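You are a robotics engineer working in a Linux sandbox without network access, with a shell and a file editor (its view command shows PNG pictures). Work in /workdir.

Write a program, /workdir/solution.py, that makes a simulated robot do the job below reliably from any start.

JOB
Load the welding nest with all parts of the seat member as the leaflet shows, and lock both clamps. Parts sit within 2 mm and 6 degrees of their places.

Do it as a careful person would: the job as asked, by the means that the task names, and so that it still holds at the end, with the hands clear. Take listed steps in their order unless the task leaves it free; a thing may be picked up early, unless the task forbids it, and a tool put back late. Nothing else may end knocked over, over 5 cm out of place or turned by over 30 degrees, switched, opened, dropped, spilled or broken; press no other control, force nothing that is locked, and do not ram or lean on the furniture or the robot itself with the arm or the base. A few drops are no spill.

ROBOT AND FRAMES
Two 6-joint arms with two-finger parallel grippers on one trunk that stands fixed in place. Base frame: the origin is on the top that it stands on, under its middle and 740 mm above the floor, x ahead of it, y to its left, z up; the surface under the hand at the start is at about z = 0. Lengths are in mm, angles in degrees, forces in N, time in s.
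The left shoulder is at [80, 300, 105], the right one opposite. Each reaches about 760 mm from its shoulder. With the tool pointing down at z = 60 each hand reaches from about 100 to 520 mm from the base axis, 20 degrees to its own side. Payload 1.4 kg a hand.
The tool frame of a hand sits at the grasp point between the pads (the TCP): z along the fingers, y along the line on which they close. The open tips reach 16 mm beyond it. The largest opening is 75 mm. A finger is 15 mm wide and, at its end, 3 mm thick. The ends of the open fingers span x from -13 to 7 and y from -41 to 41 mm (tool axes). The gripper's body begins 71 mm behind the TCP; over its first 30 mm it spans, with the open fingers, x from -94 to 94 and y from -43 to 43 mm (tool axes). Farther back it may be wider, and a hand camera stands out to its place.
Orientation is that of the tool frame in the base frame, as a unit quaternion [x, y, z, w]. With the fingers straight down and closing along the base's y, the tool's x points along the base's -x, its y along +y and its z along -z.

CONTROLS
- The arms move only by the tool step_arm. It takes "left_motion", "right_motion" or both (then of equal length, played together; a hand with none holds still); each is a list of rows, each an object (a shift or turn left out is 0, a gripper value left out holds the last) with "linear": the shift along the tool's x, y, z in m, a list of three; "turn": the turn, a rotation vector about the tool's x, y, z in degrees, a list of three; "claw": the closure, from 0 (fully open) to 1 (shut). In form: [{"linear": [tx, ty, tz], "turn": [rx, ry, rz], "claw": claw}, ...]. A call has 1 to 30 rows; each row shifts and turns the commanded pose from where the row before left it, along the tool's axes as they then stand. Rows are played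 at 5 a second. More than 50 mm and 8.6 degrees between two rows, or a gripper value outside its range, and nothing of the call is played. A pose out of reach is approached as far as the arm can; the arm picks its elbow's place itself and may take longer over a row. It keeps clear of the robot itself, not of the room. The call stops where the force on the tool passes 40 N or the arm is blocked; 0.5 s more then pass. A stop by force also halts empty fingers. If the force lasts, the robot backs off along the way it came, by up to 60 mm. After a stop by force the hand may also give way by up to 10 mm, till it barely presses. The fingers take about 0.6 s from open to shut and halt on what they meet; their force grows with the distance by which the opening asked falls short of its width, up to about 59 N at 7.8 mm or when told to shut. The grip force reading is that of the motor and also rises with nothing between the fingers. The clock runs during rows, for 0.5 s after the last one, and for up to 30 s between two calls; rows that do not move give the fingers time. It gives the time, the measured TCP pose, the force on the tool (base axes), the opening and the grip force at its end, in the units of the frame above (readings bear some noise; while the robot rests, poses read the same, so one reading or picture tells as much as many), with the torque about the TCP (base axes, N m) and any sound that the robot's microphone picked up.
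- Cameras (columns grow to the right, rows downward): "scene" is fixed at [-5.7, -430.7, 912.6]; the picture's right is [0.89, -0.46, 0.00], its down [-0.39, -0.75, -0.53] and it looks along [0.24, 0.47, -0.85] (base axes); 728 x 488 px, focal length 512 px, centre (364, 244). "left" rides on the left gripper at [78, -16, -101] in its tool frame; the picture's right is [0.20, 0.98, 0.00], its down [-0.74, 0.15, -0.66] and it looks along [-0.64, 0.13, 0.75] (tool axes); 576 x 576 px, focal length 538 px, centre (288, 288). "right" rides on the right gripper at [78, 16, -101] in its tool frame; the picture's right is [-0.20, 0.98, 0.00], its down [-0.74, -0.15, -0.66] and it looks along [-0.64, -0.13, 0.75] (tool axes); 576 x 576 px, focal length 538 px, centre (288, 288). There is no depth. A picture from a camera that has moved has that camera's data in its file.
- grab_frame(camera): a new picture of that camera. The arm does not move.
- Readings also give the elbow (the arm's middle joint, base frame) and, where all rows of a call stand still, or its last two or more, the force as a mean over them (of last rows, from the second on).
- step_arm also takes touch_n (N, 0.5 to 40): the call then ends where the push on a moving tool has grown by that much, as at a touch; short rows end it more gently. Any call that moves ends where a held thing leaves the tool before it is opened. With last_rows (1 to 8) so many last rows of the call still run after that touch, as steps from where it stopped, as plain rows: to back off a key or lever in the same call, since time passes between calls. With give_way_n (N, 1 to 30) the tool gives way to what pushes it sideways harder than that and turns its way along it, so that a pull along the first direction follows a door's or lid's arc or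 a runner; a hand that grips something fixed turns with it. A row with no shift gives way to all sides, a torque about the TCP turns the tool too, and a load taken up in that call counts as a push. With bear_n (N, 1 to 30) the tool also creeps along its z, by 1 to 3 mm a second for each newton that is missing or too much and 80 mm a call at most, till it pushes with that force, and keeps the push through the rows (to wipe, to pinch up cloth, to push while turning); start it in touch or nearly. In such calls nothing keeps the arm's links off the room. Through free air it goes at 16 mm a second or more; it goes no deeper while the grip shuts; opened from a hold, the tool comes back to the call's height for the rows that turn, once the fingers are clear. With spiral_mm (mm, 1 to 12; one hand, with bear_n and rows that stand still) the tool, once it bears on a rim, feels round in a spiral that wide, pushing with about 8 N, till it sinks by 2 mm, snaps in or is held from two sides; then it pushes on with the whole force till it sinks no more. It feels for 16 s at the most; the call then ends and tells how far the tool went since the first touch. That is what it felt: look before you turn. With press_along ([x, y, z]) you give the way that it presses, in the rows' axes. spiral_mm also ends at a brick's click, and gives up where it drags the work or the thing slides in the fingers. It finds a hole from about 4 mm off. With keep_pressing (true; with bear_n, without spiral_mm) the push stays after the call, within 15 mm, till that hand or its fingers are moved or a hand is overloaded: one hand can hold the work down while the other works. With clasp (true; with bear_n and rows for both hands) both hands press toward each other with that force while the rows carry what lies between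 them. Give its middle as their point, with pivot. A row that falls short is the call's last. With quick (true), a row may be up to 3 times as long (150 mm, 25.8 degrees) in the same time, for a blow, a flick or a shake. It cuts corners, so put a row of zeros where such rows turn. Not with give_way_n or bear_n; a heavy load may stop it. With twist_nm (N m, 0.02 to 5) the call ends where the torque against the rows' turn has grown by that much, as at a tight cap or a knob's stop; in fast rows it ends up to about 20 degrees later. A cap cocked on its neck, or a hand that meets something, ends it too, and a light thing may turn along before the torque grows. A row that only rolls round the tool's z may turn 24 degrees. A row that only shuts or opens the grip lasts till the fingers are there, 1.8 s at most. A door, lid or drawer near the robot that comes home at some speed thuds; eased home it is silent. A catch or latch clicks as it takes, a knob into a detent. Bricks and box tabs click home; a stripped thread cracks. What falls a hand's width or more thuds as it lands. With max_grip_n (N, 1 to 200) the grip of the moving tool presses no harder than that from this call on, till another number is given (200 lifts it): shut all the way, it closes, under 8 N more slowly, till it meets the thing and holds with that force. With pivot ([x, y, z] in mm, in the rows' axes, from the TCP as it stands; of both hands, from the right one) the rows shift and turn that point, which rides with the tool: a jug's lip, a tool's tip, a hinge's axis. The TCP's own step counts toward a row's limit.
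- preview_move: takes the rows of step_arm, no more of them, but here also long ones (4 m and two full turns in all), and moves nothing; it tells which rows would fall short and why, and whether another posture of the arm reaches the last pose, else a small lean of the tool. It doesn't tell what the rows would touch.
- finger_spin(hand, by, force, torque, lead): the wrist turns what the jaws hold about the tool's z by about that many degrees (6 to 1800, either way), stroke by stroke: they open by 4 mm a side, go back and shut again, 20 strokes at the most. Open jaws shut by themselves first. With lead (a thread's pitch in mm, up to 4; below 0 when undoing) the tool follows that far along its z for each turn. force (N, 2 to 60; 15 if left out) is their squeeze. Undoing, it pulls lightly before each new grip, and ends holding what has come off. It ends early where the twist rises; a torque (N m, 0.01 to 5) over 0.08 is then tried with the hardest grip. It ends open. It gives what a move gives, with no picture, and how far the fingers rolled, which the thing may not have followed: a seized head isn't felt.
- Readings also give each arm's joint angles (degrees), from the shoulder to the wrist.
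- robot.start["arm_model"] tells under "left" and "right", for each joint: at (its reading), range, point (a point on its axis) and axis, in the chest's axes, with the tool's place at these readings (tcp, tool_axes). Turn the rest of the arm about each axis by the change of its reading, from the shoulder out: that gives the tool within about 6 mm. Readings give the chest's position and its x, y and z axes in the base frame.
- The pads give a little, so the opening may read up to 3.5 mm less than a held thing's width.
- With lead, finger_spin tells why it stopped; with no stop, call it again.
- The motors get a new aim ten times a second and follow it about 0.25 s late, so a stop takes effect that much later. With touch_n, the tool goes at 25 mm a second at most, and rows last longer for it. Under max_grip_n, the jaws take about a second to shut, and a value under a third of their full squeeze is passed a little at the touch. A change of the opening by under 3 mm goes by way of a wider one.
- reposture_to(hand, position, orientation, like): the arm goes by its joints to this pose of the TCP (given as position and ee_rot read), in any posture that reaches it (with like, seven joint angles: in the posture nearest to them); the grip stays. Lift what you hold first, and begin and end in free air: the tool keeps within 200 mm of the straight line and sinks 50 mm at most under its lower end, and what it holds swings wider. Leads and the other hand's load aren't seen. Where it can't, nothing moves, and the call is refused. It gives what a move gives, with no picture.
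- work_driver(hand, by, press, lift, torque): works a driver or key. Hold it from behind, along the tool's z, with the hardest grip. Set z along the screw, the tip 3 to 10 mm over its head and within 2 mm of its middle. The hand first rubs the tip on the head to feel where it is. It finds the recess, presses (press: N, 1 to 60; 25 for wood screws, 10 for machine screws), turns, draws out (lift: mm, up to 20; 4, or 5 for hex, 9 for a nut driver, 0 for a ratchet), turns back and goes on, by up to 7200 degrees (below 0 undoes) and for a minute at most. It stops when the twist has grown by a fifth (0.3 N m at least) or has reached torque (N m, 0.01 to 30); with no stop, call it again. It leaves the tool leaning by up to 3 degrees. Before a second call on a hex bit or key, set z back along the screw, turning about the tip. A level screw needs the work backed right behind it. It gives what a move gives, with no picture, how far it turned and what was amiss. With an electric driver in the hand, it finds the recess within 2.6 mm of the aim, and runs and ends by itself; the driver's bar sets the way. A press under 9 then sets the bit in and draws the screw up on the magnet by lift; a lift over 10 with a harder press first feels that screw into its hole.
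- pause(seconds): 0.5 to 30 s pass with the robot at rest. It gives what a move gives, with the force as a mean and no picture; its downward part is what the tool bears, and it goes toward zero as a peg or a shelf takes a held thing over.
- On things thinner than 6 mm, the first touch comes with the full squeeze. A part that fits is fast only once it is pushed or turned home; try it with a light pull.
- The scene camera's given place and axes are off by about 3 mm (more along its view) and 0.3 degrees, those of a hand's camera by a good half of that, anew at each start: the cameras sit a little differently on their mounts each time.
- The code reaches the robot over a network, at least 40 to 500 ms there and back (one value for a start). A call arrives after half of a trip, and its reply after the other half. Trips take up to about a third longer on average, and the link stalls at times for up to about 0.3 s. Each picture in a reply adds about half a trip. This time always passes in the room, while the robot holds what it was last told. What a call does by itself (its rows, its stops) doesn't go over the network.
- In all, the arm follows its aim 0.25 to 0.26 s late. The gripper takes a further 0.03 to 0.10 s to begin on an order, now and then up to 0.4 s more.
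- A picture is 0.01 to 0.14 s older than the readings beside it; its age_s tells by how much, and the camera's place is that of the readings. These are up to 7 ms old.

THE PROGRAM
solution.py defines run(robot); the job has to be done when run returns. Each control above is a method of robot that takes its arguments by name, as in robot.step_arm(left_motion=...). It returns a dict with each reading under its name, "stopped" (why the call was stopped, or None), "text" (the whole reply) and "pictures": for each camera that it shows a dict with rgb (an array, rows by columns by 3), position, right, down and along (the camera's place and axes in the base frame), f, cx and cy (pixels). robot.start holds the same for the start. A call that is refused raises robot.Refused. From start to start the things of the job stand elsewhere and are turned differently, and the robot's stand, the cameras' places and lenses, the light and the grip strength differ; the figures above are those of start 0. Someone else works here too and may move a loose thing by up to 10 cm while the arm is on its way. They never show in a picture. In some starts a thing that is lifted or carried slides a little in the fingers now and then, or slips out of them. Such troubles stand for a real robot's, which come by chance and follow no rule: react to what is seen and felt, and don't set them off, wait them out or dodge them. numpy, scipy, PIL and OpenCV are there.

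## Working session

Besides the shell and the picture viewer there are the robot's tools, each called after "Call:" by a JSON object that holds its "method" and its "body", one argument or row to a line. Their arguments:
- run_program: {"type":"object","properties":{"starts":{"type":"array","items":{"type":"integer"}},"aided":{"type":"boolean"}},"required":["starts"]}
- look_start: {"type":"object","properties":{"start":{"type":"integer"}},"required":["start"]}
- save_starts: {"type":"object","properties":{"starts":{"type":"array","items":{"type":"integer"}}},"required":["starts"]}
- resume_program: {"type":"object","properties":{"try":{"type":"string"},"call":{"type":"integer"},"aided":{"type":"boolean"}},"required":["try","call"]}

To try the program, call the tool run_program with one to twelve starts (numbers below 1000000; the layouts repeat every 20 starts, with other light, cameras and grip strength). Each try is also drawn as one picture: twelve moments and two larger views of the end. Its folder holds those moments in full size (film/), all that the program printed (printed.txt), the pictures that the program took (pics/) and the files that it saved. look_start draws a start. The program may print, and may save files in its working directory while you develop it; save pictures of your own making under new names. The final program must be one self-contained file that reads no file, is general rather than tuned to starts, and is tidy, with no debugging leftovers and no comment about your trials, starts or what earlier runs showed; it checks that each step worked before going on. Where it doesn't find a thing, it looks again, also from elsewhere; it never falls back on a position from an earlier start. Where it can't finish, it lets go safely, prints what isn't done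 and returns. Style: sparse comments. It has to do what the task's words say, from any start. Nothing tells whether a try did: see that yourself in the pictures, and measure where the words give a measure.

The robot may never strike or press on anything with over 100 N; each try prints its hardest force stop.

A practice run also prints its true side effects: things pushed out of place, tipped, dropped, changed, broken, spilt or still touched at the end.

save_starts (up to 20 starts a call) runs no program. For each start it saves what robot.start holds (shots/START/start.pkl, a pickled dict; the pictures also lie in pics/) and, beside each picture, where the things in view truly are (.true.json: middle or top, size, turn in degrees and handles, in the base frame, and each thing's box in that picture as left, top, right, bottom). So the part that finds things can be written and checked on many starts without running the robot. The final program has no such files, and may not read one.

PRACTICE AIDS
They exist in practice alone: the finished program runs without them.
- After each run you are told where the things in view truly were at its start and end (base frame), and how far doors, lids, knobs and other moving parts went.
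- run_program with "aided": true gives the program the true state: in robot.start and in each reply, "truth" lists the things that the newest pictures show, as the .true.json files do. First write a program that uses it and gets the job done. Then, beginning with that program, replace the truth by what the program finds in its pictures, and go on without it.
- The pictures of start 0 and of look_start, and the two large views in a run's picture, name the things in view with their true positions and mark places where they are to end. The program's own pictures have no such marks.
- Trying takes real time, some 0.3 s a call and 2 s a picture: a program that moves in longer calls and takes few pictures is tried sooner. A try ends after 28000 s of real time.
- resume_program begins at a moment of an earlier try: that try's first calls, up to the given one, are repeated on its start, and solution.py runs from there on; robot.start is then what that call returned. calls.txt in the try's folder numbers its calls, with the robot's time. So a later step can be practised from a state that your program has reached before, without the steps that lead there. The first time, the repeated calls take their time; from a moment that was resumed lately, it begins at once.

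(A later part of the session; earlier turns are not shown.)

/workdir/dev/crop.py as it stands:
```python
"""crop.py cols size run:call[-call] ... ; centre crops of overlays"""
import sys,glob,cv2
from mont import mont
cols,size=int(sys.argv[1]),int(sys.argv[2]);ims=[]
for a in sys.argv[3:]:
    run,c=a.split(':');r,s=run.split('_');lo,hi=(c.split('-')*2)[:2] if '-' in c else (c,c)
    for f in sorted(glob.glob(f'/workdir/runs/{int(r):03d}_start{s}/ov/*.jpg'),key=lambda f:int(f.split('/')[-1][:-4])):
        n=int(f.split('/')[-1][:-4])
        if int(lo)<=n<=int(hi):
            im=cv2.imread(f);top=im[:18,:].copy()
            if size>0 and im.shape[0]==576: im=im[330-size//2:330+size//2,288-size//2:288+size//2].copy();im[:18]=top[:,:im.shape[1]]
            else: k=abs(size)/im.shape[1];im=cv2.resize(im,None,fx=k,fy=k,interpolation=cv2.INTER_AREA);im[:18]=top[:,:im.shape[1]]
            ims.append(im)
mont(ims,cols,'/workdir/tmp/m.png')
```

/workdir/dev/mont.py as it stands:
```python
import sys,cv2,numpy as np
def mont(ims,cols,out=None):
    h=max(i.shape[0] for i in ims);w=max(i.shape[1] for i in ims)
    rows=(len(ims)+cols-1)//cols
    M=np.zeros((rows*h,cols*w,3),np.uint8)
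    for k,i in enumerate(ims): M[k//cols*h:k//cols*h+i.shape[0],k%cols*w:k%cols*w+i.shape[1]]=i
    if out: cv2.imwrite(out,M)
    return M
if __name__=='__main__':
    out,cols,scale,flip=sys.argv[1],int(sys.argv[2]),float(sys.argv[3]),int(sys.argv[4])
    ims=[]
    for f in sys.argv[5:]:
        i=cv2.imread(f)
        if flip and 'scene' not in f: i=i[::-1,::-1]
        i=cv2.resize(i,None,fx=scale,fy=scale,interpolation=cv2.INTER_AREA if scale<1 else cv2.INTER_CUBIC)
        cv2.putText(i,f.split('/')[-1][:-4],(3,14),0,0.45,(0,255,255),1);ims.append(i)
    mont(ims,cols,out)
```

```bash
cd /workdir; sed -n '/^\[260 /,/^\[284 /p' runs/019_start7/log.txt | cut -c1-150; python3 dev/crop.py 3 -520 19_7:263-263 19_7:283-283 19_7:380-380
```

```text
[260 t588 c87]     see tube 0.74 n83 d [-0.8 -0.   0.7  0.   0.  -0.1] vs truth [ 1.4  0.5 -1.2] tilt 1
[260 t588 c87]     see nest 0.70 n643 d [-0.1  0.1 -0.1  0.   0.1 -0.3] 
[261 t591 c87]       at [ 306.1 -124.3  126.6] err [-3.9 -2.7 -1.8] [-0.2  0.2  0. ] F [-0.5  0.1  3.4] w 16.9
[262 t592 c87]     settle 1.1/2.0 in 1
[263 t592 c87]     see tube 0.75 n85 d [-0.4  0.1  0.5 -0.   0.   0. ] vs truth [ 0.1  0.2 -1.3] tilt 1
[263 t592 c88]     see nest 0.69 n637 d [-0.4  0.3  0.1 -0.   0.1  0.1] 
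[265 t596 c88]     settle 0.7/0.9 in 2
[266 t597 c88]       at [ 308.7 -123.3  116.8] err [-2.1 -1.2 -2.5] [-0.   0.2 -0.1] F [-0.5  1.2  1.5] w 16.9
[267 t598 c88]       at [ 310.9 -122.5  115.1] err [ 0.1 -0.2  0.1] [ 0.2  0.1 -0.2] F [-3.  -1.6 -0.5] w 16.9
[268 t600 c88]       at [ 310.4 -122.9  109. ] err [-1.2 -0.1 -2.4] [-0.1  0.2  0.1] F [0.9 0.9 4.6] w 16.9
[269 t601 c88]       at [ 310.7 -122.8  107.7] err [-0.4 -0.3  0.6] [-0.  0.  0.] F [2.5 1.6 8.7] w 16.9
[270 t603 c88]       at [ 310.8 -122.9  105.7] err [-0.1 -0.7  8.7] [ 0.1 -1.   0.1] F [ 0.1  2.7 12.5] w 16.9
[271 t606 c88]       at [ 309.  -123.1  125.1] err [-1.6 -0.7 -3.6] [-0.2  0.3  0.1] F [-0.3  1.   2.5] w 16.9
[272 t607 c88]     settle 1.1/2.0 in 1
[273 t607 c88]     see tube 0.74 n83 d [-0.2  0.1  0.3  0.1 -0.1 -0.2] vs truth [ 0.7 -0.1 -1.5] tilt 0
[273 t607 c88]     see nest 0.65 n650 d [-0.1 -0.1  0.1  0.1  0.1 -0.1] 
[276 t612 c88]     settle 0.7/0.9 in 3
[277 t613 c88]       at [ 306.7 -125.4  117.7] err [-4.1 -2.4 -1.6] [-0.5  0.8 -0. ] F [1.8 2.4 7. ] w 16.9
[278 t615 c88]       at [ 306.7 -125.3  117. ] err [-4.4 -3.   2.3] [-0.5  0.6  0. ] F [ 1.9  2.1 11.3] w 16.9
[279 t617 c88]       at [ 306.5 -125.2  116.9] err [-4.4 -3.1  5.8] [-0.3  0.4 -0. ] F [ 1.8  2.3 11.7] w 16.9
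[280 t619 c88]       at [ 306.5 -125.5  116.6] err [-4.4 -3.4  9.5] [-0.2  0.3 -0.1] F [ 1.9  1.7 14. ] w 16.9
[281 t622 c88]       at [ 309.3 -123.6  125.7] err [-1.6 -1.1 -2.9] [-0.2  0.4 -0. ] F [0.7 0.4 2.1] w 16.9
[282 t623 c88]     settle 0.8/2.0 in 1
[283 t623 c88]     see tube 0.76 n81 d [-0.1  0.1  0.1  0.2  0.1 -0.1] vs truth [ 0.5  0.4 -1.8] tilt 0
[283 t623 c88]     see nest 0.67 n643 d [ 0.1  0.4 -0.1 -0.1 -0.   0.1] 
[286 t628 c88]     settle 0.1/0.9 in 3
[287 t630 c88]       at [ 309.5 -123.8  115.7] err [-1.7 -1.4 -3. ] [-0.3  0.3  0. ] F [5.  3.4 1.7] w 16.9
[288 t631 c88]       at [ 309.4 -123.8  113.6] err [-1.7 -1.5 -1.5] [-0.1  0.4 -0.2] F [5.2 2.1 1.5] w 16.9
[289 t632 c88]       at [ 309.7 -122.8  110.8] err [-1.5 -0.5 -0.3] [-0.1  0.1  0.1] F [2.7 2.9 5.5] w 16.9
[290 t633 c88]       at [ 310.2 -122.4  107.8] err [-0.8 -0.2  0.5] [-0. -0.  0.] F [0.8 0.3 5. ] w 16.9
[291 t635 c88]       at [ 310.6 -123.   106.1] err [-0.2 -1.   9.2] [ 0.  -0.6 -0.3] F [ 0.4  2.9 13.1] w 16.9
[292 t638 c89]       at [ 309.1 -123.6  127.1] err [-1.6 -1.3 -1.4] [-0.2  0.3  0.2] F [-0.4  2.   2.6] w 16.9
[293 t639 c89]     settle 1.0/2.0 in 1
[294 t639 c89]     see tube 0.79 n83 d [-0.  -0.   0.1  0.  -0.1 -0.1] vs truth [ 0.9 -0.3 -1.5] tilt 0
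[294 t639 c89]     see nest 0.64 n646 d [ 0.  -0.5 -0.2  0.   0.1 -0.1] 
[300 t649 c89]     settle 0.9/0.9 in 6
[301 t650 c89]       at [ 308.  -124.6  117.8] err [-3.3 -1.  -1.5] [-0.4  0.6  0.1] F [4.2 2.8 6.8] w 16.9
[302 t651 c89]       at [ 308.  -124.6  117.3] err [-3.2 -2.3  2.4] [-0.5  0.5 -0. ] F [3.5 1.9 9.6] w 16.9
[303 t653 c89]       at [ 308.  -124.5  117.3] err [-2.4 -3.1  6.1] [-0.4  0.5 -0.2] F [ 2.8  1.2 10.9] w 16.9
[304 t655 c89]       at [ 308.  -124.5  116.9] err [-3.  -2.4 10.1] [-0.3  0.2 -0. ] F [ 2.7  2.5 13.1] w 16.9
[304 t655 c89]   TROUBLE in insert : the crush tube does not go onto the pins
[304 t655 c89]   TROUBLE in deliver : the crush tube does not go onto the pins
[304 t655 c89] RECOVER
[305 t657 c89] DELIVER right   
[305 t657 c90]   stop [ 220. -560.    0.    0.    0.  -60.]
[305 t657 c90] SET_DOWN right 
[307 t663 c90]     see tube 0.67 n81 d [ 0.6  0.1 -0.6  0.3 -0.1 -0.1] vs truth [-2.3 -1.7 -0. ] tilt 2
[310 t670 c90]     settle 1.5/2.5 in 2
[313 t677 c90] FETCH crush tube 
[314 t677 c91]   review scene   [1, 2, 1, 1, 2, 4] doubt 588
[314 t677 c91]   plan tube [ 218.2 -558.6    0.     0.     0.   -60. ] 1 right (0, 0, 8, 0) q [-57.6  12.4  21.2  48.7  -0.3   2.1] give 0
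[316 t680 c91]     see tube 0.73 n100 d [ 0.1  0.7 -0.7 -0.9 -0.2 -0. ] vs truth [-3.3 -2.8 -0.3] tilt 0
[316 t680 c91]   review right   [1, 2, 1, 1, 2, 4] doubt 588
[316 t680 c91] PICK right    
[317 t683 c91]     settle 1.9/2.5 in 0
[318 t683 c92]     see tube 0.77 n122 d [-0.1 -0.3 -0.2 -0.9 -0.6  0. ] vs truth [-3.3 -2.4 -0.3] tilt 0
[324 t693 c92]     settle 0.7/1.5 in 5
[325 t693 c92]     see tube 0.71 n141 d [ 0.2 -1.9 -0.1 -0.7 -0.3 -0.1] vs truth [-4.  -2.8 -0.3] tilt 0
[327 t697 c92]     settle 1.0/1.1 in 2
[328 t698 c92]     width 16.9
[330 t701 c92]     see tube 0.64 n83 d [-0.  -0.  -0.1  0.3 -0.2 -0.1] vs truth [-0.8 -1.2 -0.1] tilt 1
[330 t701 c92] DELIVER right   
[330 t701 c93] INSERT right 
[331 t709 c94]       at [ 305.5 -125.4  136.8] err [-2.4 -0.4 -5.1] [-0.3  0.5  0. ] F [0.9 1.3 2.3] w 16.9
[332 t709 c94]     see tube 0.78 n80 d [-0.1 -0.   0.2  0.1 -0.1 -0.1] vs truth [ 1.5  0.3 -2. ] tilt 1
[332 t709 c94]     see nest 0.72 n639 d [-0.3  0.3 -0.1  0.1  0.1 -0.2] 
[333 t712 c94]       at [ 307.5 -124.   125.2] err [-2.2 -1.7 -3.1] [-0.2  0.3 -0.2] F [-0.2  0.3  0.5] w 16.9
[334 t714 c94]     settle 1.2/2.0 in 1
[335 t714 c94]     see tube 0.77 n82 d [-0.1  0.   0.2  0.  -0.1 -0.1] vs truth [ 0.6 -0.  -1.8] tilt 0
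[335 t714 c94]     see nest 0.69 n646 d [-0.3  0.1 -0.2  0.1  0.1 -0. ] 
[337 t717 c94]     settle 0.9/0.9 in 2
[338 t718 c94]       at [ 307.8 -125.   118.2] err [-1.9 -1.8 -1.1] [-0.2  0.4  0.1] F [-0.9  1.1  1.3] w 16.9
[339 t720 c94]       at [ 308.7 -124.4  114.8] err [-1.7 -1.8 -0.3] [-0.1  0.3  0.2] F [0.1 0.8 2.2] w 16.9
[340 t721 c94]       at [ 309.7 -123.6  110.6] err [-0.8 -0.7 -0.6] [-0.   0.1  0.1] F [1.2 0.7 2.7] w 16.9
[341 t722 c94]       at [ 310.7 -123.   106.2] err [-0.1  0.2 -1. ] [ 0.1 -0.2  0.3] F [0.3 0.2 2.8] w 16.9
[342 t724 c94]       at [ 310.8 -122.7   97.4] err [0.3 0.1 0.3] [ 0.3 -0.3  0.1] F [ 0.4 -0.7  2.5] w 16.9
[343 t726 c94]       at [ 310.6 -122.8   88.3] err [ 0.2 -0.2  1.1] [ 0.2 -0.3  0. ] F [ 0.3 -0.2  2.5] w 16.9
[344 t728 c94]       at [ 310.4 -122.6   82. ] err [0.1 0.  4.8] [ 0.1 -0.6  0.1] F [-0.3  1.6  5.6] w 16.9
[345 t730 c94]       at [ 310.3 -122.5   74.6] err [ 0.1 -0.2  7.4] [ 0.3 -0.6 -0.2] F [-0.2  0.8  9.2] w 16.9
[346 t732 c94]       at [ 310.3 -122.5   74.4] err [ 0.   0.  11.5] [ 0.2 -0.7 -0. ] F [-1.5  3.2 12.4] w 16.9
[347 t736 c94]       at [ 309.3 -123.9  128.7] err [-0.3 -1.9  1. ] [ 0.2  0.1 -0.2] F [0.1 0.5 2.1] w 16.9
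[348 t737 c94]     settle 0.3/2.0 in 1
[349 t737 c95]     see tube 0.75 n84 d [-0.2  0.1  0.2  0.1  0.1 -0. ] vs truth [ 1.5 -0.  -1.2] tilt 1
[349 t737 c95]     see nest 0.70 n638 d [ 0.2 -0.   0.4  0.  -0.  -0.1] 
[352 t742 c95]     settle 0.7/0.9 in 3
[353 t743 c95]       at [ 309.4 -124.6  117.2] err [-1.2 -1.7 -2. ] [-0.1  0.6 -0.1] F [5.4 2.5 2.4] w 16.9
[354 t744 c95]       at [ 309.4 -124.7  113.6] err [-1.  -2.1 -1.6] [-0.1  0.1 -0.2] F [4.8 3.5 1.2] w 16.9
[355 t746 c95]       at [ 310.  -124.1  110.5] err [-0.4 -1.4 -1.1] [-0.1  0.  -0.2] F [1.6 0.5 1.8] w 16.9
[356 t747 c95]       at [ 310.6 -123.4  106.1] err [ 0.2 -0.6 -1. ] [ 0.2 -0.2 -0.1] F [1.  1.1 2.2] w 16.9
[357 t749 c95]       at [ 310.6 -123.1   97.1] err [ 0.  -0.2 -0.3] [ 0.3 -0.3 -0.2] F [ 0.2 -0.7  2.2] w 16.9
[358 t751 c95]       at [ 310.3 -122.8   87.4] err [-0.  -0.3  0.2] [ 0.2 -0.3 -0.1] F [ 0.5 -0.2  2.4] w 16.9
[359 t753 c95]       at [ 310.4 -122.3   78.4] err [0.1 0.2 1.2] [ 0.2 -0.4  0. ] F [-2.  -1.1  3.9] w 16.9
[360 t755 c95]       at [ 310.1 -122.2   74.6] err [0.  0.  7.4] [-0.2 -0.4  0.1] F [ 0.2  2.7 10.4] w 16.9
[361 t757 c95]       at [ 310.  -122.2   73.8] err [ 0.2 -0.2 11.4] [ 0.2 -0.4 -0.1] F [-0.5  2.7 12.5] w 16.9
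[362 t760 c95]       at [ 308.6 -123.4  128.3] err [-1.3 -1.   0.1] [ 0.1  0.3 -0.1] F [0.7 0.5 1.4] w 16.9
[363 t762 c95]     settle 0.8/2.0 in 1
[364 t762 c95]     see tube 0.77 n81 d [-0.1  0.   0.1  0.1 -0.  -0. ] vs truth [ 0.5  0.2 -1. ] tilt 0
[364 t762 c95]     see nest 0.69 n651 d [-0.5  0.5  0.1  0.1  0.1 -0.1] 
[368 t768 c95]     settle 0.6/0.9 in 4
[369 t770 c95]       at [ 308.8 -124.2  117.3] err [-1.6 -1.7 -1.9] [-0.4  0.5  0. ] F [3.6 2.4 2.5] w 16.9
[370 t771 c95]       at [ 309.3 -124.   115.6] err [-1.4 -1.   0.4] [-0.2  0.4 -0.1] F [3.5 3.5 1.8] w 16.9
[371 t772 c95]       at [ 310.2 -123.5  108.4] err [-0.6 -0.3 -2.6] [ 0.  -0.1  0.1] F [3.8 3.3 1.6] w 16.9
[372 t773 c95]       at [ 310.2 -123.3  107.7] err [-0.4 -0.3  0.4] [ 0.  0. -0.] F [2.5 1.1 1.4] w 16.9
[373 t775 c95]       at [ 310.5 -122.7   98. ] err [ 0.2 -0.1  0.7] [ 0.1 -0.2 -0.1] F [1.1 0.2 1.8] w 16.9
[374 t777 c95]       at [ 310.4 -122.8   88. ] err [ 0.  -0.3  0.8] [ 0.2 -0.4 -0.1] F [1.2 0.  1.6] w 16.9
[375 t779 c95]       at [ 310.5 -122.7   81.3] err [ 0.1 -0.2  4.2] [ 0.4 -0.6 -0. ] F [0.5 2.2 7.4] w 16.9
[376 t782 c95]       at [ 310.7 -122.9   74.1] err [ 0.4 -0.3  6.9] [ 0.2 -1.   0. ] F [-0.2  1.3  8.2] w 16.9
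[377 t783 c95]       at [ 310.9 -122.8   73.6] err [ 0.5 -0.3 10.8] [ 0.5 -1.2 -0. ] F [-0.5  3.2 13.6] w 16.9
[378 t786 c95]       at [ 308.  -123.1  128.4] err [-2.3 -0.1  0.3] [0.  0.4 0.2] F [1.2 1.  1.9] w 16.9
[379 t788 c95]     settle 1.9/2.0 in 1
[380 t788 c96]     see tube 0.77 n80 d [ 0.   0.   0.   0.1 -0.  -0.1] vs truth [ 1.   0.  -1.9] tilt 0
[380 t788 c96]     see nest 0.70 n647 d [ 0.3  0.2 -0.3  0.1 -0.  -0.1] 
[388 t800 c96]     settle 0.5/0.9 in 8
[389 t801 c96]       at [ 308.3 -124.2  118.6] err [-2.  -1.7 -0.5] [-0.3  0.4  0. ] F [1.  0.4 2.3] w 16.9
[390 t802 c96]       at [ 308.7 -124.2  114.4] err [-2.1 -1.1 -0.7] [-0.2  0.3  0. ] F [0.6 0.7 2.1] w 16.9
[391 t804 c96]       at [ 309.5 -124.1  111.5] err [-1.2 -1.1  0.5] [-0.2  0.1  0. ] F [ 0.4 -0.2  2.6] w 16.9
[392 t805 c96]       at [ 310.6 -123.2  106.4] err [ 0.  -0.3 -0.8] [ 0.1 -0.1 -0.1] F [1.8 0.4 2. ] w 16.9
[393 t807 c96]       at [ 310.5 -122.8   98.1] err [ 0.  -0.1  1. ] [ 0.2 -0.3 -0.1] F [1.1 1.  1.6] w 16.9
[394 t809 c96]       at [ 310.4 -122.6   88.1] err [0. 0. 1.] [ 0.3 -0.4 -0. ] F [1.7 0.6 1.2] w 16.9
[395 t811 c96]       at [ 310.3 -122.7   82.2] err [ 0.1 -0.4  5. ] [ 0.3 -0.5 -0.1] F [0.8 0.2 5.8] w 16.9
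[396 t813 c96]       at [ 310.5 -122.7   74.1] err [ 0.2 -0.3  7. ] [-0.  -0.8  0.3] F [-1.1  1.   8.9] w 16.9
[397 t815 c96]       at [ 310.4 -122.6   73.9] err [ 0.2 -0.2 11.1] [ 0.1 -0.8  0. ] F [ 0.2  1.9 10.7] w 16.9
[397 t815 c96]   TROUBLE in insert : the crush tube does not go onto the pins
[397 t815 c96]   TROUBLE in deliver : the crush tube does not go onto the pins
[397 t815 c96] RECOVER
[398 t817 c96] DELIVER right   
[398 t817 c96]   stop [ 220. -560.    0.    0.    0.  -60.]
[398 t817 c96] SET_DOWN right 
[399 t820 c98]   REPLY ['stops so far: 1, the hardest at 50 N', 'stopped in row 5 (right hand): the force on the tool passed its limit at 50 N (the re
[399 t820 c98]   TROUBLE in set_down : stopped in row 5 (right hand): the force on the tool passed its limit at 50 N (the readings are from after the 
[399 t820 c98]   TROUBLE in deliver : stopped in row 5 (right hand): the force on the tool passed its limit at 50 N (the readings are from after the s
[399 t820 c98] RECOVER
[400 t822 c98]   REPLY ['stops so far: 1, the hardest at 50 N']
[401 t825 c98]   REPLY ['stops so far: 1, the hardest at 50 N']
[402 t826 c98]   REPLY ['stops so far: 1, the hardest at 50 N']
[402 t826 c98] DELIVER right   
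[402 t826 c98]   stop [ 220. -560.    0.    0.    0.  -60.]
[402 t826 c98] SET_DOWN right 
[403 t833 c98]   REPLY ['stops so far: 1, the hardest at 50 N']
[404 t833 c99]     see tube 0.62 n87 d [-2.8 -0.1 -0.  -0.3  3.5 -0. ] vs truth [-1.  -1.8 -1.8] tilt 4
[405 t836 c99]   REPLY ['stops so far: 1, the hardest at 50 N']
[405 t836 c99]     settle 1.3/2.5 in 0
[406 t839 c99]   REPLY ['stops so far: 1, the hardest at 50 N']
[407 t841 c99]   REPLY ['stops so far: 1, the hardest at 50 N']
[408 t844 c99]   REPLY ['stops so far: 1, the hardest at 50 N']
[408 t844 c99] FETCH crush tube 
[409 t844 c99]   review scene   [1, 2, 1, 1, 2, 4] doubt 587
[409 t844 c99]   plan tube [ 218.5 -558.8    0.     0.     0.   -60. ] 1 right (0, 0, 8, 0) q [-57.6  12.4  21.2  48.7  -0.2   2.2] give 0
[410 t847 c100]   REPLY ['stops so far: 1, the hardest at 50 N']
[411 t847 c100]     see tube 0.74 n99 d [-0.3  0.1 -1.  -0.7 -0.   0.3] vs truth [-2.7 -3.1 -0.3] tilt 0
[411 t847 c100]   review right   [1, 2, 1, 1, 2, 4] doubt 587
[411 t847 c100] PICK right    
[412 t850 c100]   REPLY ['stops so far: 1, the hardest at 50 N']
[413 t851 c100]   REPLY ['stops so far: 1, the hardest at 50 N']
[413 t851 c100]     settle 1.6/2.5 in 1
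[414 t851 c100]     see tube 0.76 n124 d [-0.5 -0.6  0.1 -1.  -0.6  0.1] vs truth [-3.  -2.6 -0.2] tilt 0
[415 t854 c100]   REPLY ['stops so far: 1, the hardest at 50 N']
[416 t855 c100]   REPLY ['stops so far: 1, the hardest at 50 N']
[416 t855 c100]     settle 0.4/1.5 in 1
[417 t855 c100]     see tube 0.75 n141 d [ 0.1  0.3  0.  -0.5 -0.4 -0.1] vs truth [-2.8 -2.3 -0.2] tilt 0
[418 t857 c100]   REPLY ['stops so far: 1, the hardest at 50 N']
[419 t859 c100]   REPLY ['stops so far: 1, the hardest at 50 N']
[419 t859 c100]     settle 0.9/1.1 in 2
[420 t860 c100]   REPLY ['stops so far: 1, the hardest at 50 N']
[420 t860 c100]     width 16.4
[421 t863 c100]   REPLY ['stops so far: 1, the hardest at 50 N']
[422 t863 c100]     see tube 0.63 n77 d [ 0.1  0.1  0.2  0.8 -0.2  0.1] vs truth [-3.1 -2.3 -0. ] tilt 1
[422 t863 c100] DELIVER right   
[422 t863 c101] INSERT right 
[423 t871 c102]   REPLY ['stops so far: 1, the hardest at 50 N']
[423 t871 c102]       at [ 305.8 -121.2  140.3] err [-0.9  2.  -0.8] [-0.1  0.3 -0.2] F [-0.6  0.   1.4] w 16.4
[424 t871 c102]     see tube 0.84 n76 d [-0.2  0.1  0.4  0.3 -0.2 -0.1] vs truth [ 1.5 -0.5 -1.7] tilt 0
[424 t871 c102]     see nest 0.70 n664 d [ 0.1 -0.3 -0.4  0.1  0.  -0.3] 
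[425 t874 c102]   REPLY ['stops so far: 1, the hardest at 50 N']
[425 t874 c102]       at [ 309.4 -120.3  126.6] err [ 0.1  1.3 -0.8] [-0.2  0.3 -0.1] F [-0.2  1.   2.1] w 16.4
[426 t875 c102]   REPLY ['stops so far: 1, the hardest at 50 N']
[426 t875 c102]     settle 0.9/2.0 in 1
[427 t875 c102]     see tube 0.77 n77 d [-0.3  0.   0.3  0.2  0.  -0. ] vs truth [ 0.5  1.8 -1.4] tilt 1
[427 t875 c103]     see nest 0.70 n643 d [-0.7  1.3 -0.1  0.   0.1  0.2] 
[428 t878 c103]   REPLY ['stops so far: 1, the hardest at 50 N']
[429 t879 c103]   REPLY ['stops so far: 1, the hardest at 50 N']
[430 t881 c103]   REPLY ['stops so far: 1, the hardest at 50 N']
[431 t882 c103]   REPLY ['stops so far: 1, the hardest at 50 N']
[431 t882 c103]     settle 0.8/0.9 in 4
[432 t883 c103]   REPLY ['stops so far: 1, the hardest at 50 N']
[432 t883 c103]       at [ 310.5 -123.2  119.8] err [-0.6 -0.1  1.3] [-0.1  0.2 -0. ] F [3.6 1.8 1.8] w 16.4
< truncated lines 187-268 >
...1, the hardest at 50 N']
[483 t979 c109]       at [ 311.8 -196.8   83.8] err [-0.1  0.   2. ] [-0.1 -0.1 -0. ] F [  6.1 -10.2   2.7] w 33.0
[484 t982 c109]   REPLY ['stops so far: 1, the hardest at 50 N']
[484 t982 c109]       at [ 311.9 -197.    74.4] err [0.3 0.  2.7] [ 0.  -0.   0.1] F [ 6.6 -9.5  1.3] w 33.0
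[485 t984 c109]   REPLY ['stops so far: 1, the hardest at 50 N']
[485 t984 c109]       at [ 312.  -197.2   69.8] err [ 0.4 -0.1  2.5] [ 0.  0. -0.] F [ 4.9 -9.5  2.6] w 33.0
[486 t986 c109]   REPLY ['stops so far: 1, the hardest at 50 N']
[486 t986 c109]       at [ 311.9 -197.1   68.5] err [ 0.  -0.2  4.1] [-0.6 -0.3  0. ] F [ 5.6 -9.3  2.2] w 33.0
[487 t987 c109]   REPLY ['stops so far: 1, the hardest at 50 N']
[487 t987 c109]       at [ 311.7 -196.8   67. ] err [-0.2  0.2  4.8] [-0.4 -0.3 -0. ] F [-0.9 -0.6  3.6] w 33.0
[488 t989 c109]   REPLY ['stops so far: 1, the hardest at 50 N']
[489 t993 c109]   REPLY ['stops so far: 1, the hardest at 50 N']
[489 t993 c109]       at [ 301.6 -198.   143.4] err [-0.  -0.3  3.3] [-0.4 -0.   0. ] F [-4.2  9.4 -3.9] w 41.9
[490 t993 c109]     see nest 0.67 n706 d [ 0.2 -1.3  1.7 -0.3  0.   0.2] 
[490 t993 c109]     see stiffener 0.77 n39 d [ 0.9 -0.2  0.1 -0.2  0.3 -0.1] vs truth [ 0.1  0.6 -0.3] tilt 0
[490 t993 c110]   SEAT stiffener [ 0.6 -0.2 -0.2 -0.1  0.2 -0.1]
[490 t993 c110] LOAD flanged pressing 
[490 t993 c110] FETCH flanged pressing 
[491 t993 c111]   review scene NEW stiffener(505,149;0.68) bracket(520,207;0.62)  [1, 2, 2, 1, 3, 4] doubt 583
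[491 t993 c111]   plan pressing [354.1 214.1   0.    0.   -0.  161.4] 11 left (0, 0, 32, 0) q [-15.2  -7.9  47.   17.4  -1.8   1.4] give 10
[492 t1002 c112]   REPLY ['stops so far: 1, the hardest at 50 N']
[493 t1003 c112]   REPLY ['stops so far: 1, the hardest at 50 N']
[494 t1003 c112]     see pressing 0.40 n103 d [12.4 -3.2  0.8 -0.3 -0.6 -0.1] vs truth [-90.7  29.   -0.1] tilt 0
[494 t1003 c112]   review left   [1, 2, 2, 1, 3, 4] doubt 578
[494 t1003 c112] PICK left    
[495 t1007 c112]   REPLY ['stops so far: 1, the hardest at 50 N']
[496 t1008 c112]   REPLY ['stops so far: 1, the hardest at 50 N']
[496 t1008 c112]     settle 1.0/2.5 in 1
[497 t1008 c113]     see pressing 0.48 n105 d [11.4 -1.7 -0.3  0.5  0.  -0.1] vs truth [-90.7  29.   -0.1] tilt 0
[498 t1011 c113]   REPLY ['stops so far: 1, the hardest at 50 N']
[499 t1013 c113]   REPLY ['stops so far: 1, the hardest at 50 N']
[500 t1014 c113]   REPLY ['stops so far: 1, the hardest at 50 N']
[501 t1016 c113]   REPLY ['stops so far: 1, the hardest at 50 N']
[501 t1016 c113]     settle 1.1/1.5 in 3
[502 t1016 c113]     see pressing 0.31 n149 d [-14.3  -4.2  -4.2  -0.1  -1.2  -0.1] vs truth [-90.7  29.   -0.1] tilt 0
[503 t1018 c113]   REPLY ['stops so far: 1, the hardest at 50 N']
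[504 t1019 c113]   REPLY ['stops so far: 1, the hardest at 50 N']
[505 t1021 c113]   REPLY ['stops so far: 1, the hardest at 50 N']
[505 t1021 c113]     settle 0.7/1.1 in 3
[506 t1022 c113]   REPLY ['stops so far: 1, the hardest at 50 N']
[506 t1022 c113]     width 50.2
[507 t1025 c113]   REPLY ['stops so far: 1, the hardest at 50 N']
[508 t1025 c113]     see pressing 0.27 n155 d [ 4.7  0.1 -1.2 -1.8  2.2 -0.4] vs truth [-89.   30.8  -0.3] tilt 0
[508 t1025 c113]   TROUBLE in pick : the flanged pressing is not seen in the fingers
[508 t1025 c113]   TROUBLE in fetch : the flanged pressing is not seen in the fingers
[508 t1025 c113] RECOVER
[509 t1028 c113]   REPLY ['stops so far: 1, the hardest at 50 N']
[509 t1028 c113] DELIVER left   
[509 t1028 c113] INSERT left 
[510 t1035 c114]   REPLY ['stops so far: 1, the hardest at 50 N']
[510 t1035 c114]       at [ 310.7 -195.6  147.7] err [-0.7  0.4  6.9] [-0.3 -0.8 -0.1] F [-3.6  6.5 -4.4] w 50.2
[511 t1035 c115]     see pressing 0.29 n169 d [-2.3  0.1  0.7 -0.2  2.9  0.3] vs truth [-1.3 93.6 -7. ] tilt 4
[511 t1035 c115]   TROUBLE in insert : the flanged pressing is not seen in the fingers
[511 t1035 c115]   TROUBLE in deliver : the flanged pressing is not seen in the fingers
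[511 t1035 c115] RECOVER
[512 t1038 c115]   REPLY ['stops so far: 1, the hardest at 50 N']
[512 t1038 c115] DELIVER left   
[512 t1038 c115]   stop [180.  20.   0.   0.   0. -90.]
[512 t1038 c115] SET_DOWN left 
[513 t1043 c115]   REPLY ['stops so far: 1, the hardest at 50 N']
[514 t1043 c116]     see pressing 0.32 n151 d [-2.6 -0.2 -0.4 -1.1  8.7 -0.9] vs truth [-0.9 93.8  5. ] tilt 2
[514 t1043 c116]   TROUBLE in set_down : the flanged pressing is not seen in the fingers
[514 t1043 c116]   TROUBLE in deliver : the flanged pressing is not seen in the fingers
[514 t1043 c116] RECOVER
[515 t1046 c116]   REPLY ['stops so far: 1, the hardest at 50 N']
[515 t1046 c116] DELIVER left   
[515 t1046 c116]   stop [180.  20.   0.   0.   0. -90.]
[515 t1046 c116] SET_DOWN left 
[516 t1048 c116]   REPLY ['stops so far: 1, the hardest at 50 N']
[517 t1048 c116]     see pressing 0.33 n150 d [ 1.  -0.  -0.8 -0.6  7.1 -1.9] vs truth [-1.6 93.6  4.8] tilt 2
[517 t1048 c116]   TROUBLE in set_down : the flanged pressing is not seen in the fingers
[517 t1048 c116]   TROUBLE in deliver : the flanged pressing is not seen in the fingers
[517 t1048 c116] RECOVER
[518 t1051 c116]   REPLY ['stops so far: 1, the hardest at 50 N']
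[518 t1051 c116] DELIVER left   
[518 t1051 c116]   stop [180.  20.   0.   0.   0. -90.]
[518 t1051 c116] SET_DOWN left 
[519 t1052 c116]   REPLY ['stops so far: 1, the hardest at 50 N']
[520 t1052 c117]     see pressing 0.32 n149 d [-0.4  0.  -0.4 -0.4  7.9 -2. ] vs truth [-1.5 93.8  6. ] tilt 3
[520 t1052 c117]   TROUBLE in set_down : the flanged pressing is not seen in the fingers
[520 t1052 c117]   TROUBLE in deliver : the flanged pressing is not seen in the fingers
[520 t1052 c117] RECOVER
[521 t1055 c117]   REPLY ['stops so far: 1, the hardest at 50 N']
[521 t1055 c117] DELIVER left   
[521 t1055 c117]   stop [180.  20.   0.   0.   0. -90.]
[521 t1055 c117] SET_DOWN left 
[522 t1056 c117]   REPLY ['stops so far: 1, the hardest at 50 N']
[523 t1056 c118]     see pressing 0.30 n148 d [-0.3  0.2 -0.2 -1.2  7.7 -1.1] vs truth [-1.5 93.9  6. ] tilt 3
[523 t1056 c118]   TROUBLE in set_down : the flanged pressing is not seen in the fingers
[523 t1056 c118]   TROUBLE in deliver : the flanged pressing is not seen in the fingers
[523 t1056 c118] RECOVER
[524 t1059 c118]   REPLY ['stops so far: 1, the hardest at 50 N']
[524 t1059 c118] DELIVER left   
[524 t1059 c118]   stop [180.  20.   0.   0.   0. -90.]
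[524 t1059 c118] SET_DOWN left 
[525 t1060 c118]   REPLY ['stops so far: 1, the hardest at 50 N']
[526 t1060 c118]     see pressing 0.30 n148 d [ 0.9  0.1 -0.6 -1.5  7.5 -1.1] vs truth [-1.9 94.1  5.3] tilt 3
[526 t1060 c118]   TROUBLE in set_down : the flanged pressing is not seen in the fingers
[526 t1060 c118]   TROUBLE in deliver : the flanged pressing is not seen in the fingers
[526 t1060 c118] RECOVER
[527 t1063 c118]   REPLY ['stops so far: 1, the hardest at 50 N']
[527 t1063 c118] DELIVER left   
[527 t1063 c118]   stop [180.  20.   0.   0.   0. -90.]
[527 t1063 c118] SET_DOWN left 
[528 t1064 c118]   REPLY ['stops so far: 1, the hardest at 50 N']
[529 t1064 c119]     see pressing 0.33 n153 d [-2.2  0.   0.3  0.4  8.1 -1.9] vs truth [-1.8 93.9  6.5] tilt 3
[529 t1064 c119]   TROUBLE in set_down : the flanged pressing is not seen in the fingers
[529 t1064 c119]   TROUBLE in deliver : the flanged pressing is not seen in the fingers
[529 t1064 c119] RECOVER
[530 t1067 c119]   REPLY ['stops so far: 1, the hardest at 50 N']
[530 t1067 c119] DELIVER left   
[530 t1067 c119]   stop [180.  20.   0.   0.   0. -90.]
[530 t1067 c119] SET_DOWN left 
[531 t1069 c119]   REPLY ['stops so far: 1, the hardest at 50 N']
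[532 t1069 c120]     see pressing 0.33 n151 d [-2.5  0.1  0.4  0.1  8.2 -1.6] vs truth [-1.7 93.4  6.4] tilt 3
[532 t1069 c120]   TROUBLE in set_down : the flanged pressing is not seen in the fingers
[532 t1069 c120]   TROUBLE in deliver : the flanged pressing is not seen in the fingers
[532 t1069 c120] RECOVER
[533 t1071 c120]   REPLY ['stops so far: 1, the hardest at 50 N']
[533 t1071 c120] DELIVER left   
[533 t1071 c120]   stop [180.  20.   0.   0.   0. -90.]
[533 t1071 c120] SET_DOWN left 
[534 t1073 c120]   REPLY ['stops so far: 1, the hardest at 50 N']
[535 t1073 c120]     see pressing 0.31 n154 d [-3.8  0.1  0.6 -0.4  8.6 -1.1] vs truth [-1.9 93.6  7. ] tilt 4
[535 t1073 c120]   TROUBLE in set_down : the flanged pressing is not seen in the fingers
[535 t1073 c120]   TROUBLE in deliver : the flanged pressing is not seen in the fingers
[535 t1073 c120] RECOVER
[536 t1076 c120]   REPLY ['stops so far: 1, the hardest at 50 N']
[536 t1076 c120] DELIVER left   
[536 t1076 c120]   stop [180.  20.   0.   0.   0. -90.]
[536 t1076 c120] SET_DOWN left 
[537 t1077 c120]   REPLY ['stops so far: 1, the hardest at 50 N']
[538 t1077 c121]     see pressing 0.32 n156 d [-4.8 -0.   0.9  1.4  8.8 -2.3] vs truth [-2.2 93.8  7.2] tilt 4
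[538 t1077 c121]   TROUBLE in set_down : the flanged pressing is not seen in the fingers
[538 t1077 c121]   TROUBLE in deliver : the flanged pressing is not seen in the fingers
[538 t1077 c121] RECOVER
[539 t1080 c121]   REPLY ['stops so far: 1, the hardest at 50 N']
[539 t1080 c121] DELIVER left   
[539 t1080 c121]   stop [180.  20.   0.   0.   0. -90.]
[539 t1080 c121] SET_DOWN left 
[540 t1081 c121]   REPLY ['stops so far: 1, the hardest at 50 N']
[541 t1081 c122]     see pressing 0.33 n157 d [-5.4 -0.1  1.1  1.7  8.9 -2.1] vs truth [-1.5 93.5  8.1] tilt 4
[541 t1081 c122]   TROUBLE in set_down : the flanged pressing is not seen in the fingers
[541 t1081 c122]   TROUBLE in deliver : the flanged pressing is not seen in the fingers
[541 t1081 c122] RECOVER
[542 t1084 c122]   REPLY ['stops so far: 1, the hardest at 50 N']
[542 t1084 c122] DELIVER left   
[542 t1084 c122]   stop [180.  20.   0.   0.   0. -90.]
[542 t1084 c122] SET_DOWN left 
[543 t1085 c122]   REPLY ['stops so far: 1, the hardest at 50 N']
[544 t1085 c123]     see pressing 0.31 n151 d [-1.4  0.5  0.5 -0.9  7.8 -1. ] vs truth [-1.2 94.5  8.1] tilt 4
[544 t1085 c123]   TROUBLE in set_down : the flanged pressing is not seen in the fingers
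[544 t1085 c123]   TROUBLE in deliver : the flanged pressing is not seen in the fingers
[544 t1085 c123] RECOVER
[545 t1088 c123]   REPLY ['stops so far: 1, the hardest at 50 N']
[545 t1088 c123] DELIVER left   
[545 t1088 c123]   stop [180.  20.   0.   0.   0. -90.]
[545 t1088 c123] SET_DOWN left 
[546 t1090 c123]   REPLY ['stops so far: 1, the hardest at 50 N']
[547 t1090 c123]     see pressing 0.34 n149 d [ 1.7  0.9  0.6 -1.5  6.2 -0.8] vs truth [-1.2 94.   8.5] tilt 4
[547 t1090 c123]   TROUBLE in set_down : the flanged pressing is not seen in the fingers
[547 t1090 c123]   TROUBLE in deliver : the flanged pressing is not seen in the fingers
[547 t1090 c123] RECOVER
[548 t1092 c123]   REPLY ['stops so far: 1, the hardest at 50 N']
[548 t1092 c123] DELIVER left   
[548 t1092 c123]   stop [180.  20.   0.   0.   0. -90.]
[548 t1092 c123] SET_DOWN left 
[549 t1094 c123]   REPLY ['stops so far: 1, the hardest at 50 N']
[550 t1094 c124]     see pressing 0.27 n143 d [-0.3 -0.1 -0.8 -0.7  9.7 -1.2] vs truth [-1.2 93.9  8.5] tilt 5
[550 t1094 c124]   TROUBLE in set_down : the flanged pressing is not seen in the fingers
[550 t1094 c124]   TROUBLE in deliver : the flanged pressing is not seen in the fingers
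[550 t1094 c124] RECOVER
[551 t1096 c124]   REPLY ['stops so far: 1, the hardest at 50 N']
[551 t1096 c124] DELIVER left   
[551 t1096 c124]   stop [180.  20.   0.   0.   0. -90.]
[551 t1096 c124] SET_DOWN left 
[552 t1098 c124]   REPLY ['stops so far: 1, the hardest at 50 N']
[553 t1098 c124]     see pressing 0.35 n148 d [ 0.7  0.9  0.7 -1.3  6.5 -0.8] vs truth [-1.4 93.8  9.4] tilt 5
[553 t1098 c124]   TROUBLE in set_down : the flanged pressing is not seen in the fingers
[553 t1098 c124]   TROUBLE in deliver : the flanged pressing is not seen in the fingers
[553 t1098 c124] RECOVER
[554 t1100 c124]   REPLY ['stops so far: 1, the hardest at 50 N']
[554 t1100 c124]   TROUBLE in load : the flanged pressing is not seen in the fingers
[554 t1100 c124] Traceback (most recent call last):
  File "solution.py", line 1812, in run
    try: (EXPERIMENT or _run)(Spy(robot))
         ~~~~~~~~~~~~~~~~~~~~^^^^^^^^^^^^
  File "solution.py", line 1685, in run
    Job(robot).work()
    ~~~~~~~~~~~~~~~^^
  File "solution.py", line 1677, in work
    self.load(kind, seat)
    ~~~~~~~~~^^^^^^^^^^^^
  File "solution.py", line 1721, in <lambda>
    old=getattr(cls,name,None);setattr(cls,name,lambda s,*a,**k:f(old,s,*a,**k))
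                                                                ~^^^^^^^^^^^^^^
  File "solution.py", line 1784, in _
    try: return old(s,*a,**k)
                ~~~^^^^^^^^^^
  File "solution.py", line 1600, in load
    self.persist(step, lambda: any(part.seat is seat for part in self.parts), 16)
    ~~~~~~~~~~~~^^^^^^^^^^^^^^^^^^^^^^^^^^^^^^^^^^^^^^^^^^^^^^^^^^^^^^^^^^^^^^^^^
  File "solution.py", line 1591, in persist
    raise trouble
  File "solution.py", line 1585, in persist
    step()
    ~~~~^^
  File "solution.py", line 1598, in step
    return self.deliver(holding[0], seat, easiest, gives) if holding else self.fetch(kind, gives)
           ~~~~~~~~~~~~^^^^^^^^^^^^^^^^^^^^^^^^^^^^^^^^^^
  File "solution.py", line 1721, in <lambda>
    old=getattr(cls,name,None);setattr(cls,name,lambda s,*a,**k:f(old,s,*a,**k))
                                                                ~^^^^^^^^^^^^^^
  File "solution.py", line 1784, in _
    try: return old(s,*a,**k)
                ~~~^^^^^^^^^^
  File "solution.py", line 1565, in deliver
    self.set_down(arm, self.choose_stop(arm, gives))
    ~~~~~~~~~~~~~^^^^^^^^^^^^^^^^^^^^^^^^^^^^^^^^^^^
  File "solution.py", line 1721, in <lambda>
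    old=getattr(cls,name,None);setattr(cls,name,lambda s,*a,**k:f(old,s,*a,**k))
                                                                ~^^^^^^^^^^^^^^
  File "solution.py", line 1784, in _
    try: return old(s,*a,**k)
                ~~~^^^^^^^^^^
  File "solution.py", line 1496, in set_down
    self.check_hold(arm)
    ~~~~~~~~~~~~~~~^^^^^
  File "solution.py", line 1721, in <lambda>
    old=getattr(cls,name,None);setattr(cls,name,lambda s,*a,**k:f(old,s,*a,**k))
                                                                ~^^^^^^^^^^^^^^
  File "solution.py", line 1798, in _
    try: return old(s,arm,*a)
                ~~~^^^^^^^^^^
  File "solution.py", line 1481, in check_hold
    raise Trouble(f'the {part.kind.name} is not seen in the fingers')
<run_path>.Trouble: the flanged pressing is not seen in the fingers

[554 t1100 c124] left offsets [ 0.4 -0.2  0.4  0.7 -1.2  1.1] flex [0.  0.9 0.3 2.8 1.3 0. ] foot [ 0.8 -1.6 -1.2] tip [ 0.  -1.   0.5 -0.9  0.4  0.5]
[554 t1100 c124] right offsets [-0.4 -0.1  0.7 -0.9  0.6 -0.1] flex [0.  0.2 0.  2.1 2.2 0. ] foot [-4.5 -2.4 -0.4] tip [ 0.1  0.3 -0.8  0.6  0.1 -0.1
```

View /workdir/tmp/m.png

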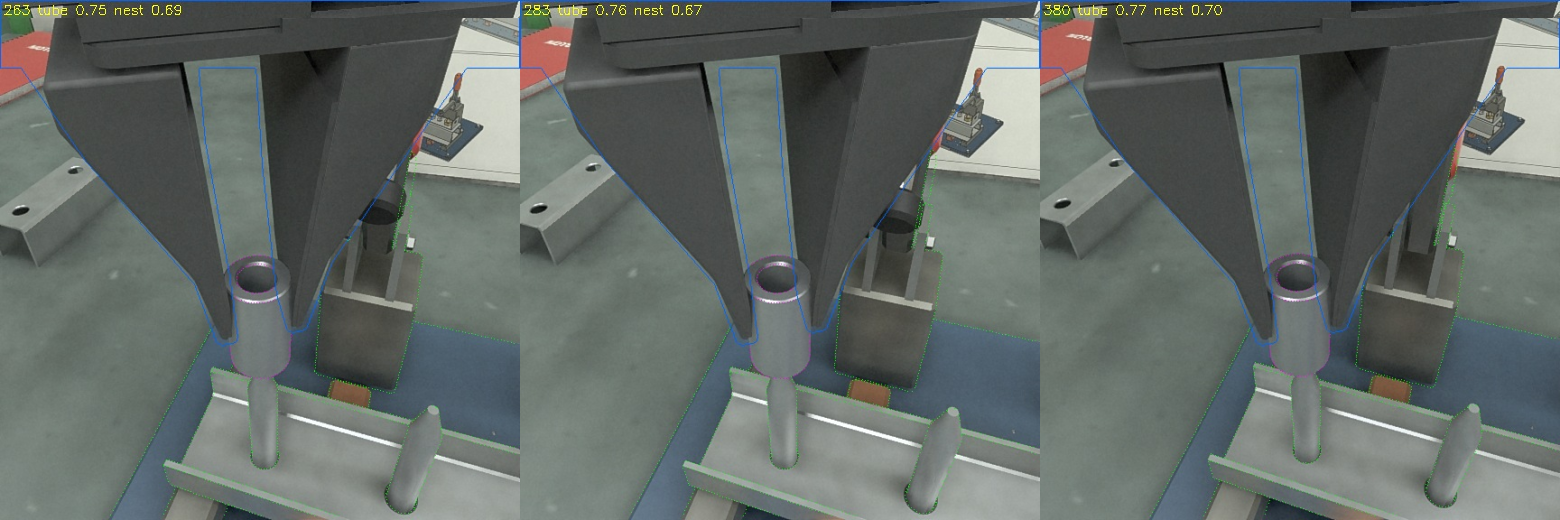

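```bash
cd /workdir; cat dev/plan1.py | head -40; cat dev/data.py | head -50; cat dev/build.py dev/ed.py; head -30 dev/lib.py
```

```text
from plan0 import *
def hand(w,sign,visual=True):
    S=[Solid(box((-92,2),(-45,45),(-82,-69)),BLACK),Solid(turned([(42,-200),(42,-80)],-46,sides=8),BLACK),
       Solid(np.vstack([box((70,98),(-31*sign,-3*sign),(-123,-95)),box((-10,0),(-12,12),(-135,-112))]),BLACK)]
    if visual: S+=[Solid(box((-92,14),(s*(w/2+3),s*(w/2+30)),(-71,-58)),BLACK) for s in(-1,1)]
    return Body(S+make_fingers(w).solids)
tips=np.array([(7,0,16),(-7,0,16),(-13,0,9),(-31,0,-14)])
cases=[(0,BRACKET,499),(0,NUT,506),(3,TUBE,449),(4,STIFFENER,502),(4,NUT,463),(5,NUT,499),(6,STIFFENER,539),(7,TUBE,455),(8,TUBE,457),(8,BRACKET,512),(14,STIFFENER,519),(15,STIFFENER,571),(17,TUBE,446),(18,TUBE,452),(19,STIFFENER,535)]
for n,kind,x in cases:
    s=job(n);p=[p for p in s.parts if p.kind is kind and p.base is not None and abs(p.pose()[0,3]-x)<1][0];res=[]
    for a in s.arms:
        room=s.room(a,p);room.cloud=room.cloud[room.cloud[:,2]>-1]
        for turn in (range(0,360,15) if kind in(TUBE,NUT) else (0,180) if kind is STIFFENER else (0,90,180,270)):
            w=2 if kind is BRACKET and turn%180 else kind.width;H=hand(w+14,a.sign)
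            for pitch in range(-48,49,8):
                for roll in ((0,8,-8) if kind is NUT else (0,8,-8,16,-16,24,-24)):
                    T=frame(rz(turn)@rx(roll)@ry(-pitch)@DOWN,kind.hold)
                    sp=min(apply(T,tips+(0,k*w/2,0))[:,2].min() for k in(-1,1))-kind.tips*(1 if kind is NUT or not roll else .6);G=T@shift(0,0,sp/-T[2,2])
                    X=p.pose()@G;qs=[a.joints(back(X,d),2.5,0) for d in(0,20)]
                    if any(q is None for q in qs): continue
                    c=np.array([(H.distance(apply(inv(back(X,d)),room.cloud)).min(),apply(back(X,d),H.points[H.points[:,2]<-20])[:,2].min()) for d in(0,20,40,60)])
                    res.append((round(c.min(),1),a.side[0],round(wrap(turn+yaw_of(p.pose()))),turn%kind.period if kind is NUT else turn%180 if kind is BRACKET else 0,pitch,roll,round(qs[0][2])))
    res.sort(reverse=True);print(n,kind.name,(p.pose()-s.nest.pose())[:2,3].round())
    for r in(0,8,16,24): print('    roll',r,[(float(x[0]),)+x[1:] for x in res if abs(x[5])==r][:3])
from lib import *
TRUTH=pickle.load(open('/workdir/tmp/truth.pkl','rb'))
for n,c,y in((6,(686,97),-94),(10,(577,-146),-102)): TRUTH[n].append(dict(name='leaflet',centre=[*c,133],yaw=y))
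def nest_of(n): return shift(*np.array([t for t in TRUTH[n%20] if t['name']=='red nest clamp'][0]['pivot'])-[72,54,93])
def parts_of(n): return [(k,true_pose(t,k)) for k in KINDS for t in TRUTH[n%20] if t['name']==k.name]
class Still:
    class Refused(Exception): pass
    def __init__(s,n): s.start=pickle.load(open(f'/workdir/shots/{n}/start.pkl','rb'))
    def grab_frame(s,camera): return s.start
import glob,sys
s='\n\n'.join(open(f).read() for f in sorted(glob.glob('/workdir/src/*.py')))
a=sys.argv[1:]
if 'final' not in a:
    s="import os\nos.environ['OPENBLAS_NUM_THREADS']='1'\n"+s+f"\nAIDED_SURVEY={'aided' in a}\nEXPERIMENT=None\n"+open('/workdir/dev/hooks.py').read()
    for x in a:
        if x.endswith('.py'): s+='\n'+open(x).read()
compile(s,'solution.py','exec');open('/workdir/solution.py','w').write(s);print(len(s.split('\n')),'lines')
def sub(p,*pairs):
    p=p if '/' in p else '/workdir/src/'+p;s=open(p).read()
    for a,b in zip(pairs[::2],pairs[1::2]):
        assert s.count(a)==1,(p,a,s.count(a));s=s.replace(a,b)
    open(p,'w').write(s)
def between(p,a,b,new):
    p=p if '/' in p else '/workdir/src/'+p;s=open(p).read();assert s.count(a)==1,(a,s.count(a));i=s.index(a);j=s.index(b,i+1) if b else len(s)
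    open(p,'w').write(s[:i]+new+s[j:])
import os
os.environ['OPENBLAS_NUM_THREADS']='1'
import glob,pickle,sys,json,time
for _f in sorted(glob.glob('/workdir/src/*.py')): exec(compile(open(_f).read(),_f,'exec'))
np.set_printoptions(precision=2,suppress=True,linewidth=190)
from mont import mont
def draw(view,items,scale=1,others=(),gamma=0.7,spacing=3,flip=True):
    im=(255*(view.rgb/255)**gamma).astype(np.uint8)[...,::-1].copy()
    e=view.blind^ndimage.binary_erosion(view.blind); im[e]=(255,100,0)
    im=cv2.resize(im,None,fx=scale,fy=scale,interpolation=cv2.INTER_CUBIC)
    cols=[(0,255,0),(0,0,255),(255,0,255),(0,255,255),(255,255,0)]
    for k,(b,T) in enumerate(items):
        o=Outline(view,b,T,list(others)+[x for x in items if x[1] is not T],spacing)
        for u,v in (view.project(apply(T,o.points))+0.5)*scale:
            if 0<=u<im.shape[1] and 0<=v<im.shape[0]: im[int(v),int(u)]=cols[k%5]
    return im[::-1,::-1].copy() if flip and view.width==view.height else im
def load_view(run,v,pose=None):
    f=v['file']
    p=json.load(open(f[:-3]+'json'));p['rgb']=cv2.imread(f)[...,::-1]
    w=View(p,v['pose'] if pose is None else pose);w.blind=np.unpackbits(v['blind']).reshape(w.blind.shape).astype(bool);return w
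def log_of(run):
    L=pickle.load(open(f'/workdir/runs/{run}/log.pkl','rb'));fs=sorted(glob.glob(f'/workdir/runs/{run}/pics/*.png'),key=lambda f:int(f.split('/')[-1].split('_')[0]))
    for v,f in zip(L['views'][::-1],fs[::-1]): v['file']=f;assert v['name'] in f
    return L
KIND={k.name.split()[-1]:k for k in KINDS}
def true_pose(t,kind):
    R=rz(t['yaw']);return frame(R,(np.array(t['centre'])-R@(kind.body.low+kind.body.high)/2)*(1,1,0))
```

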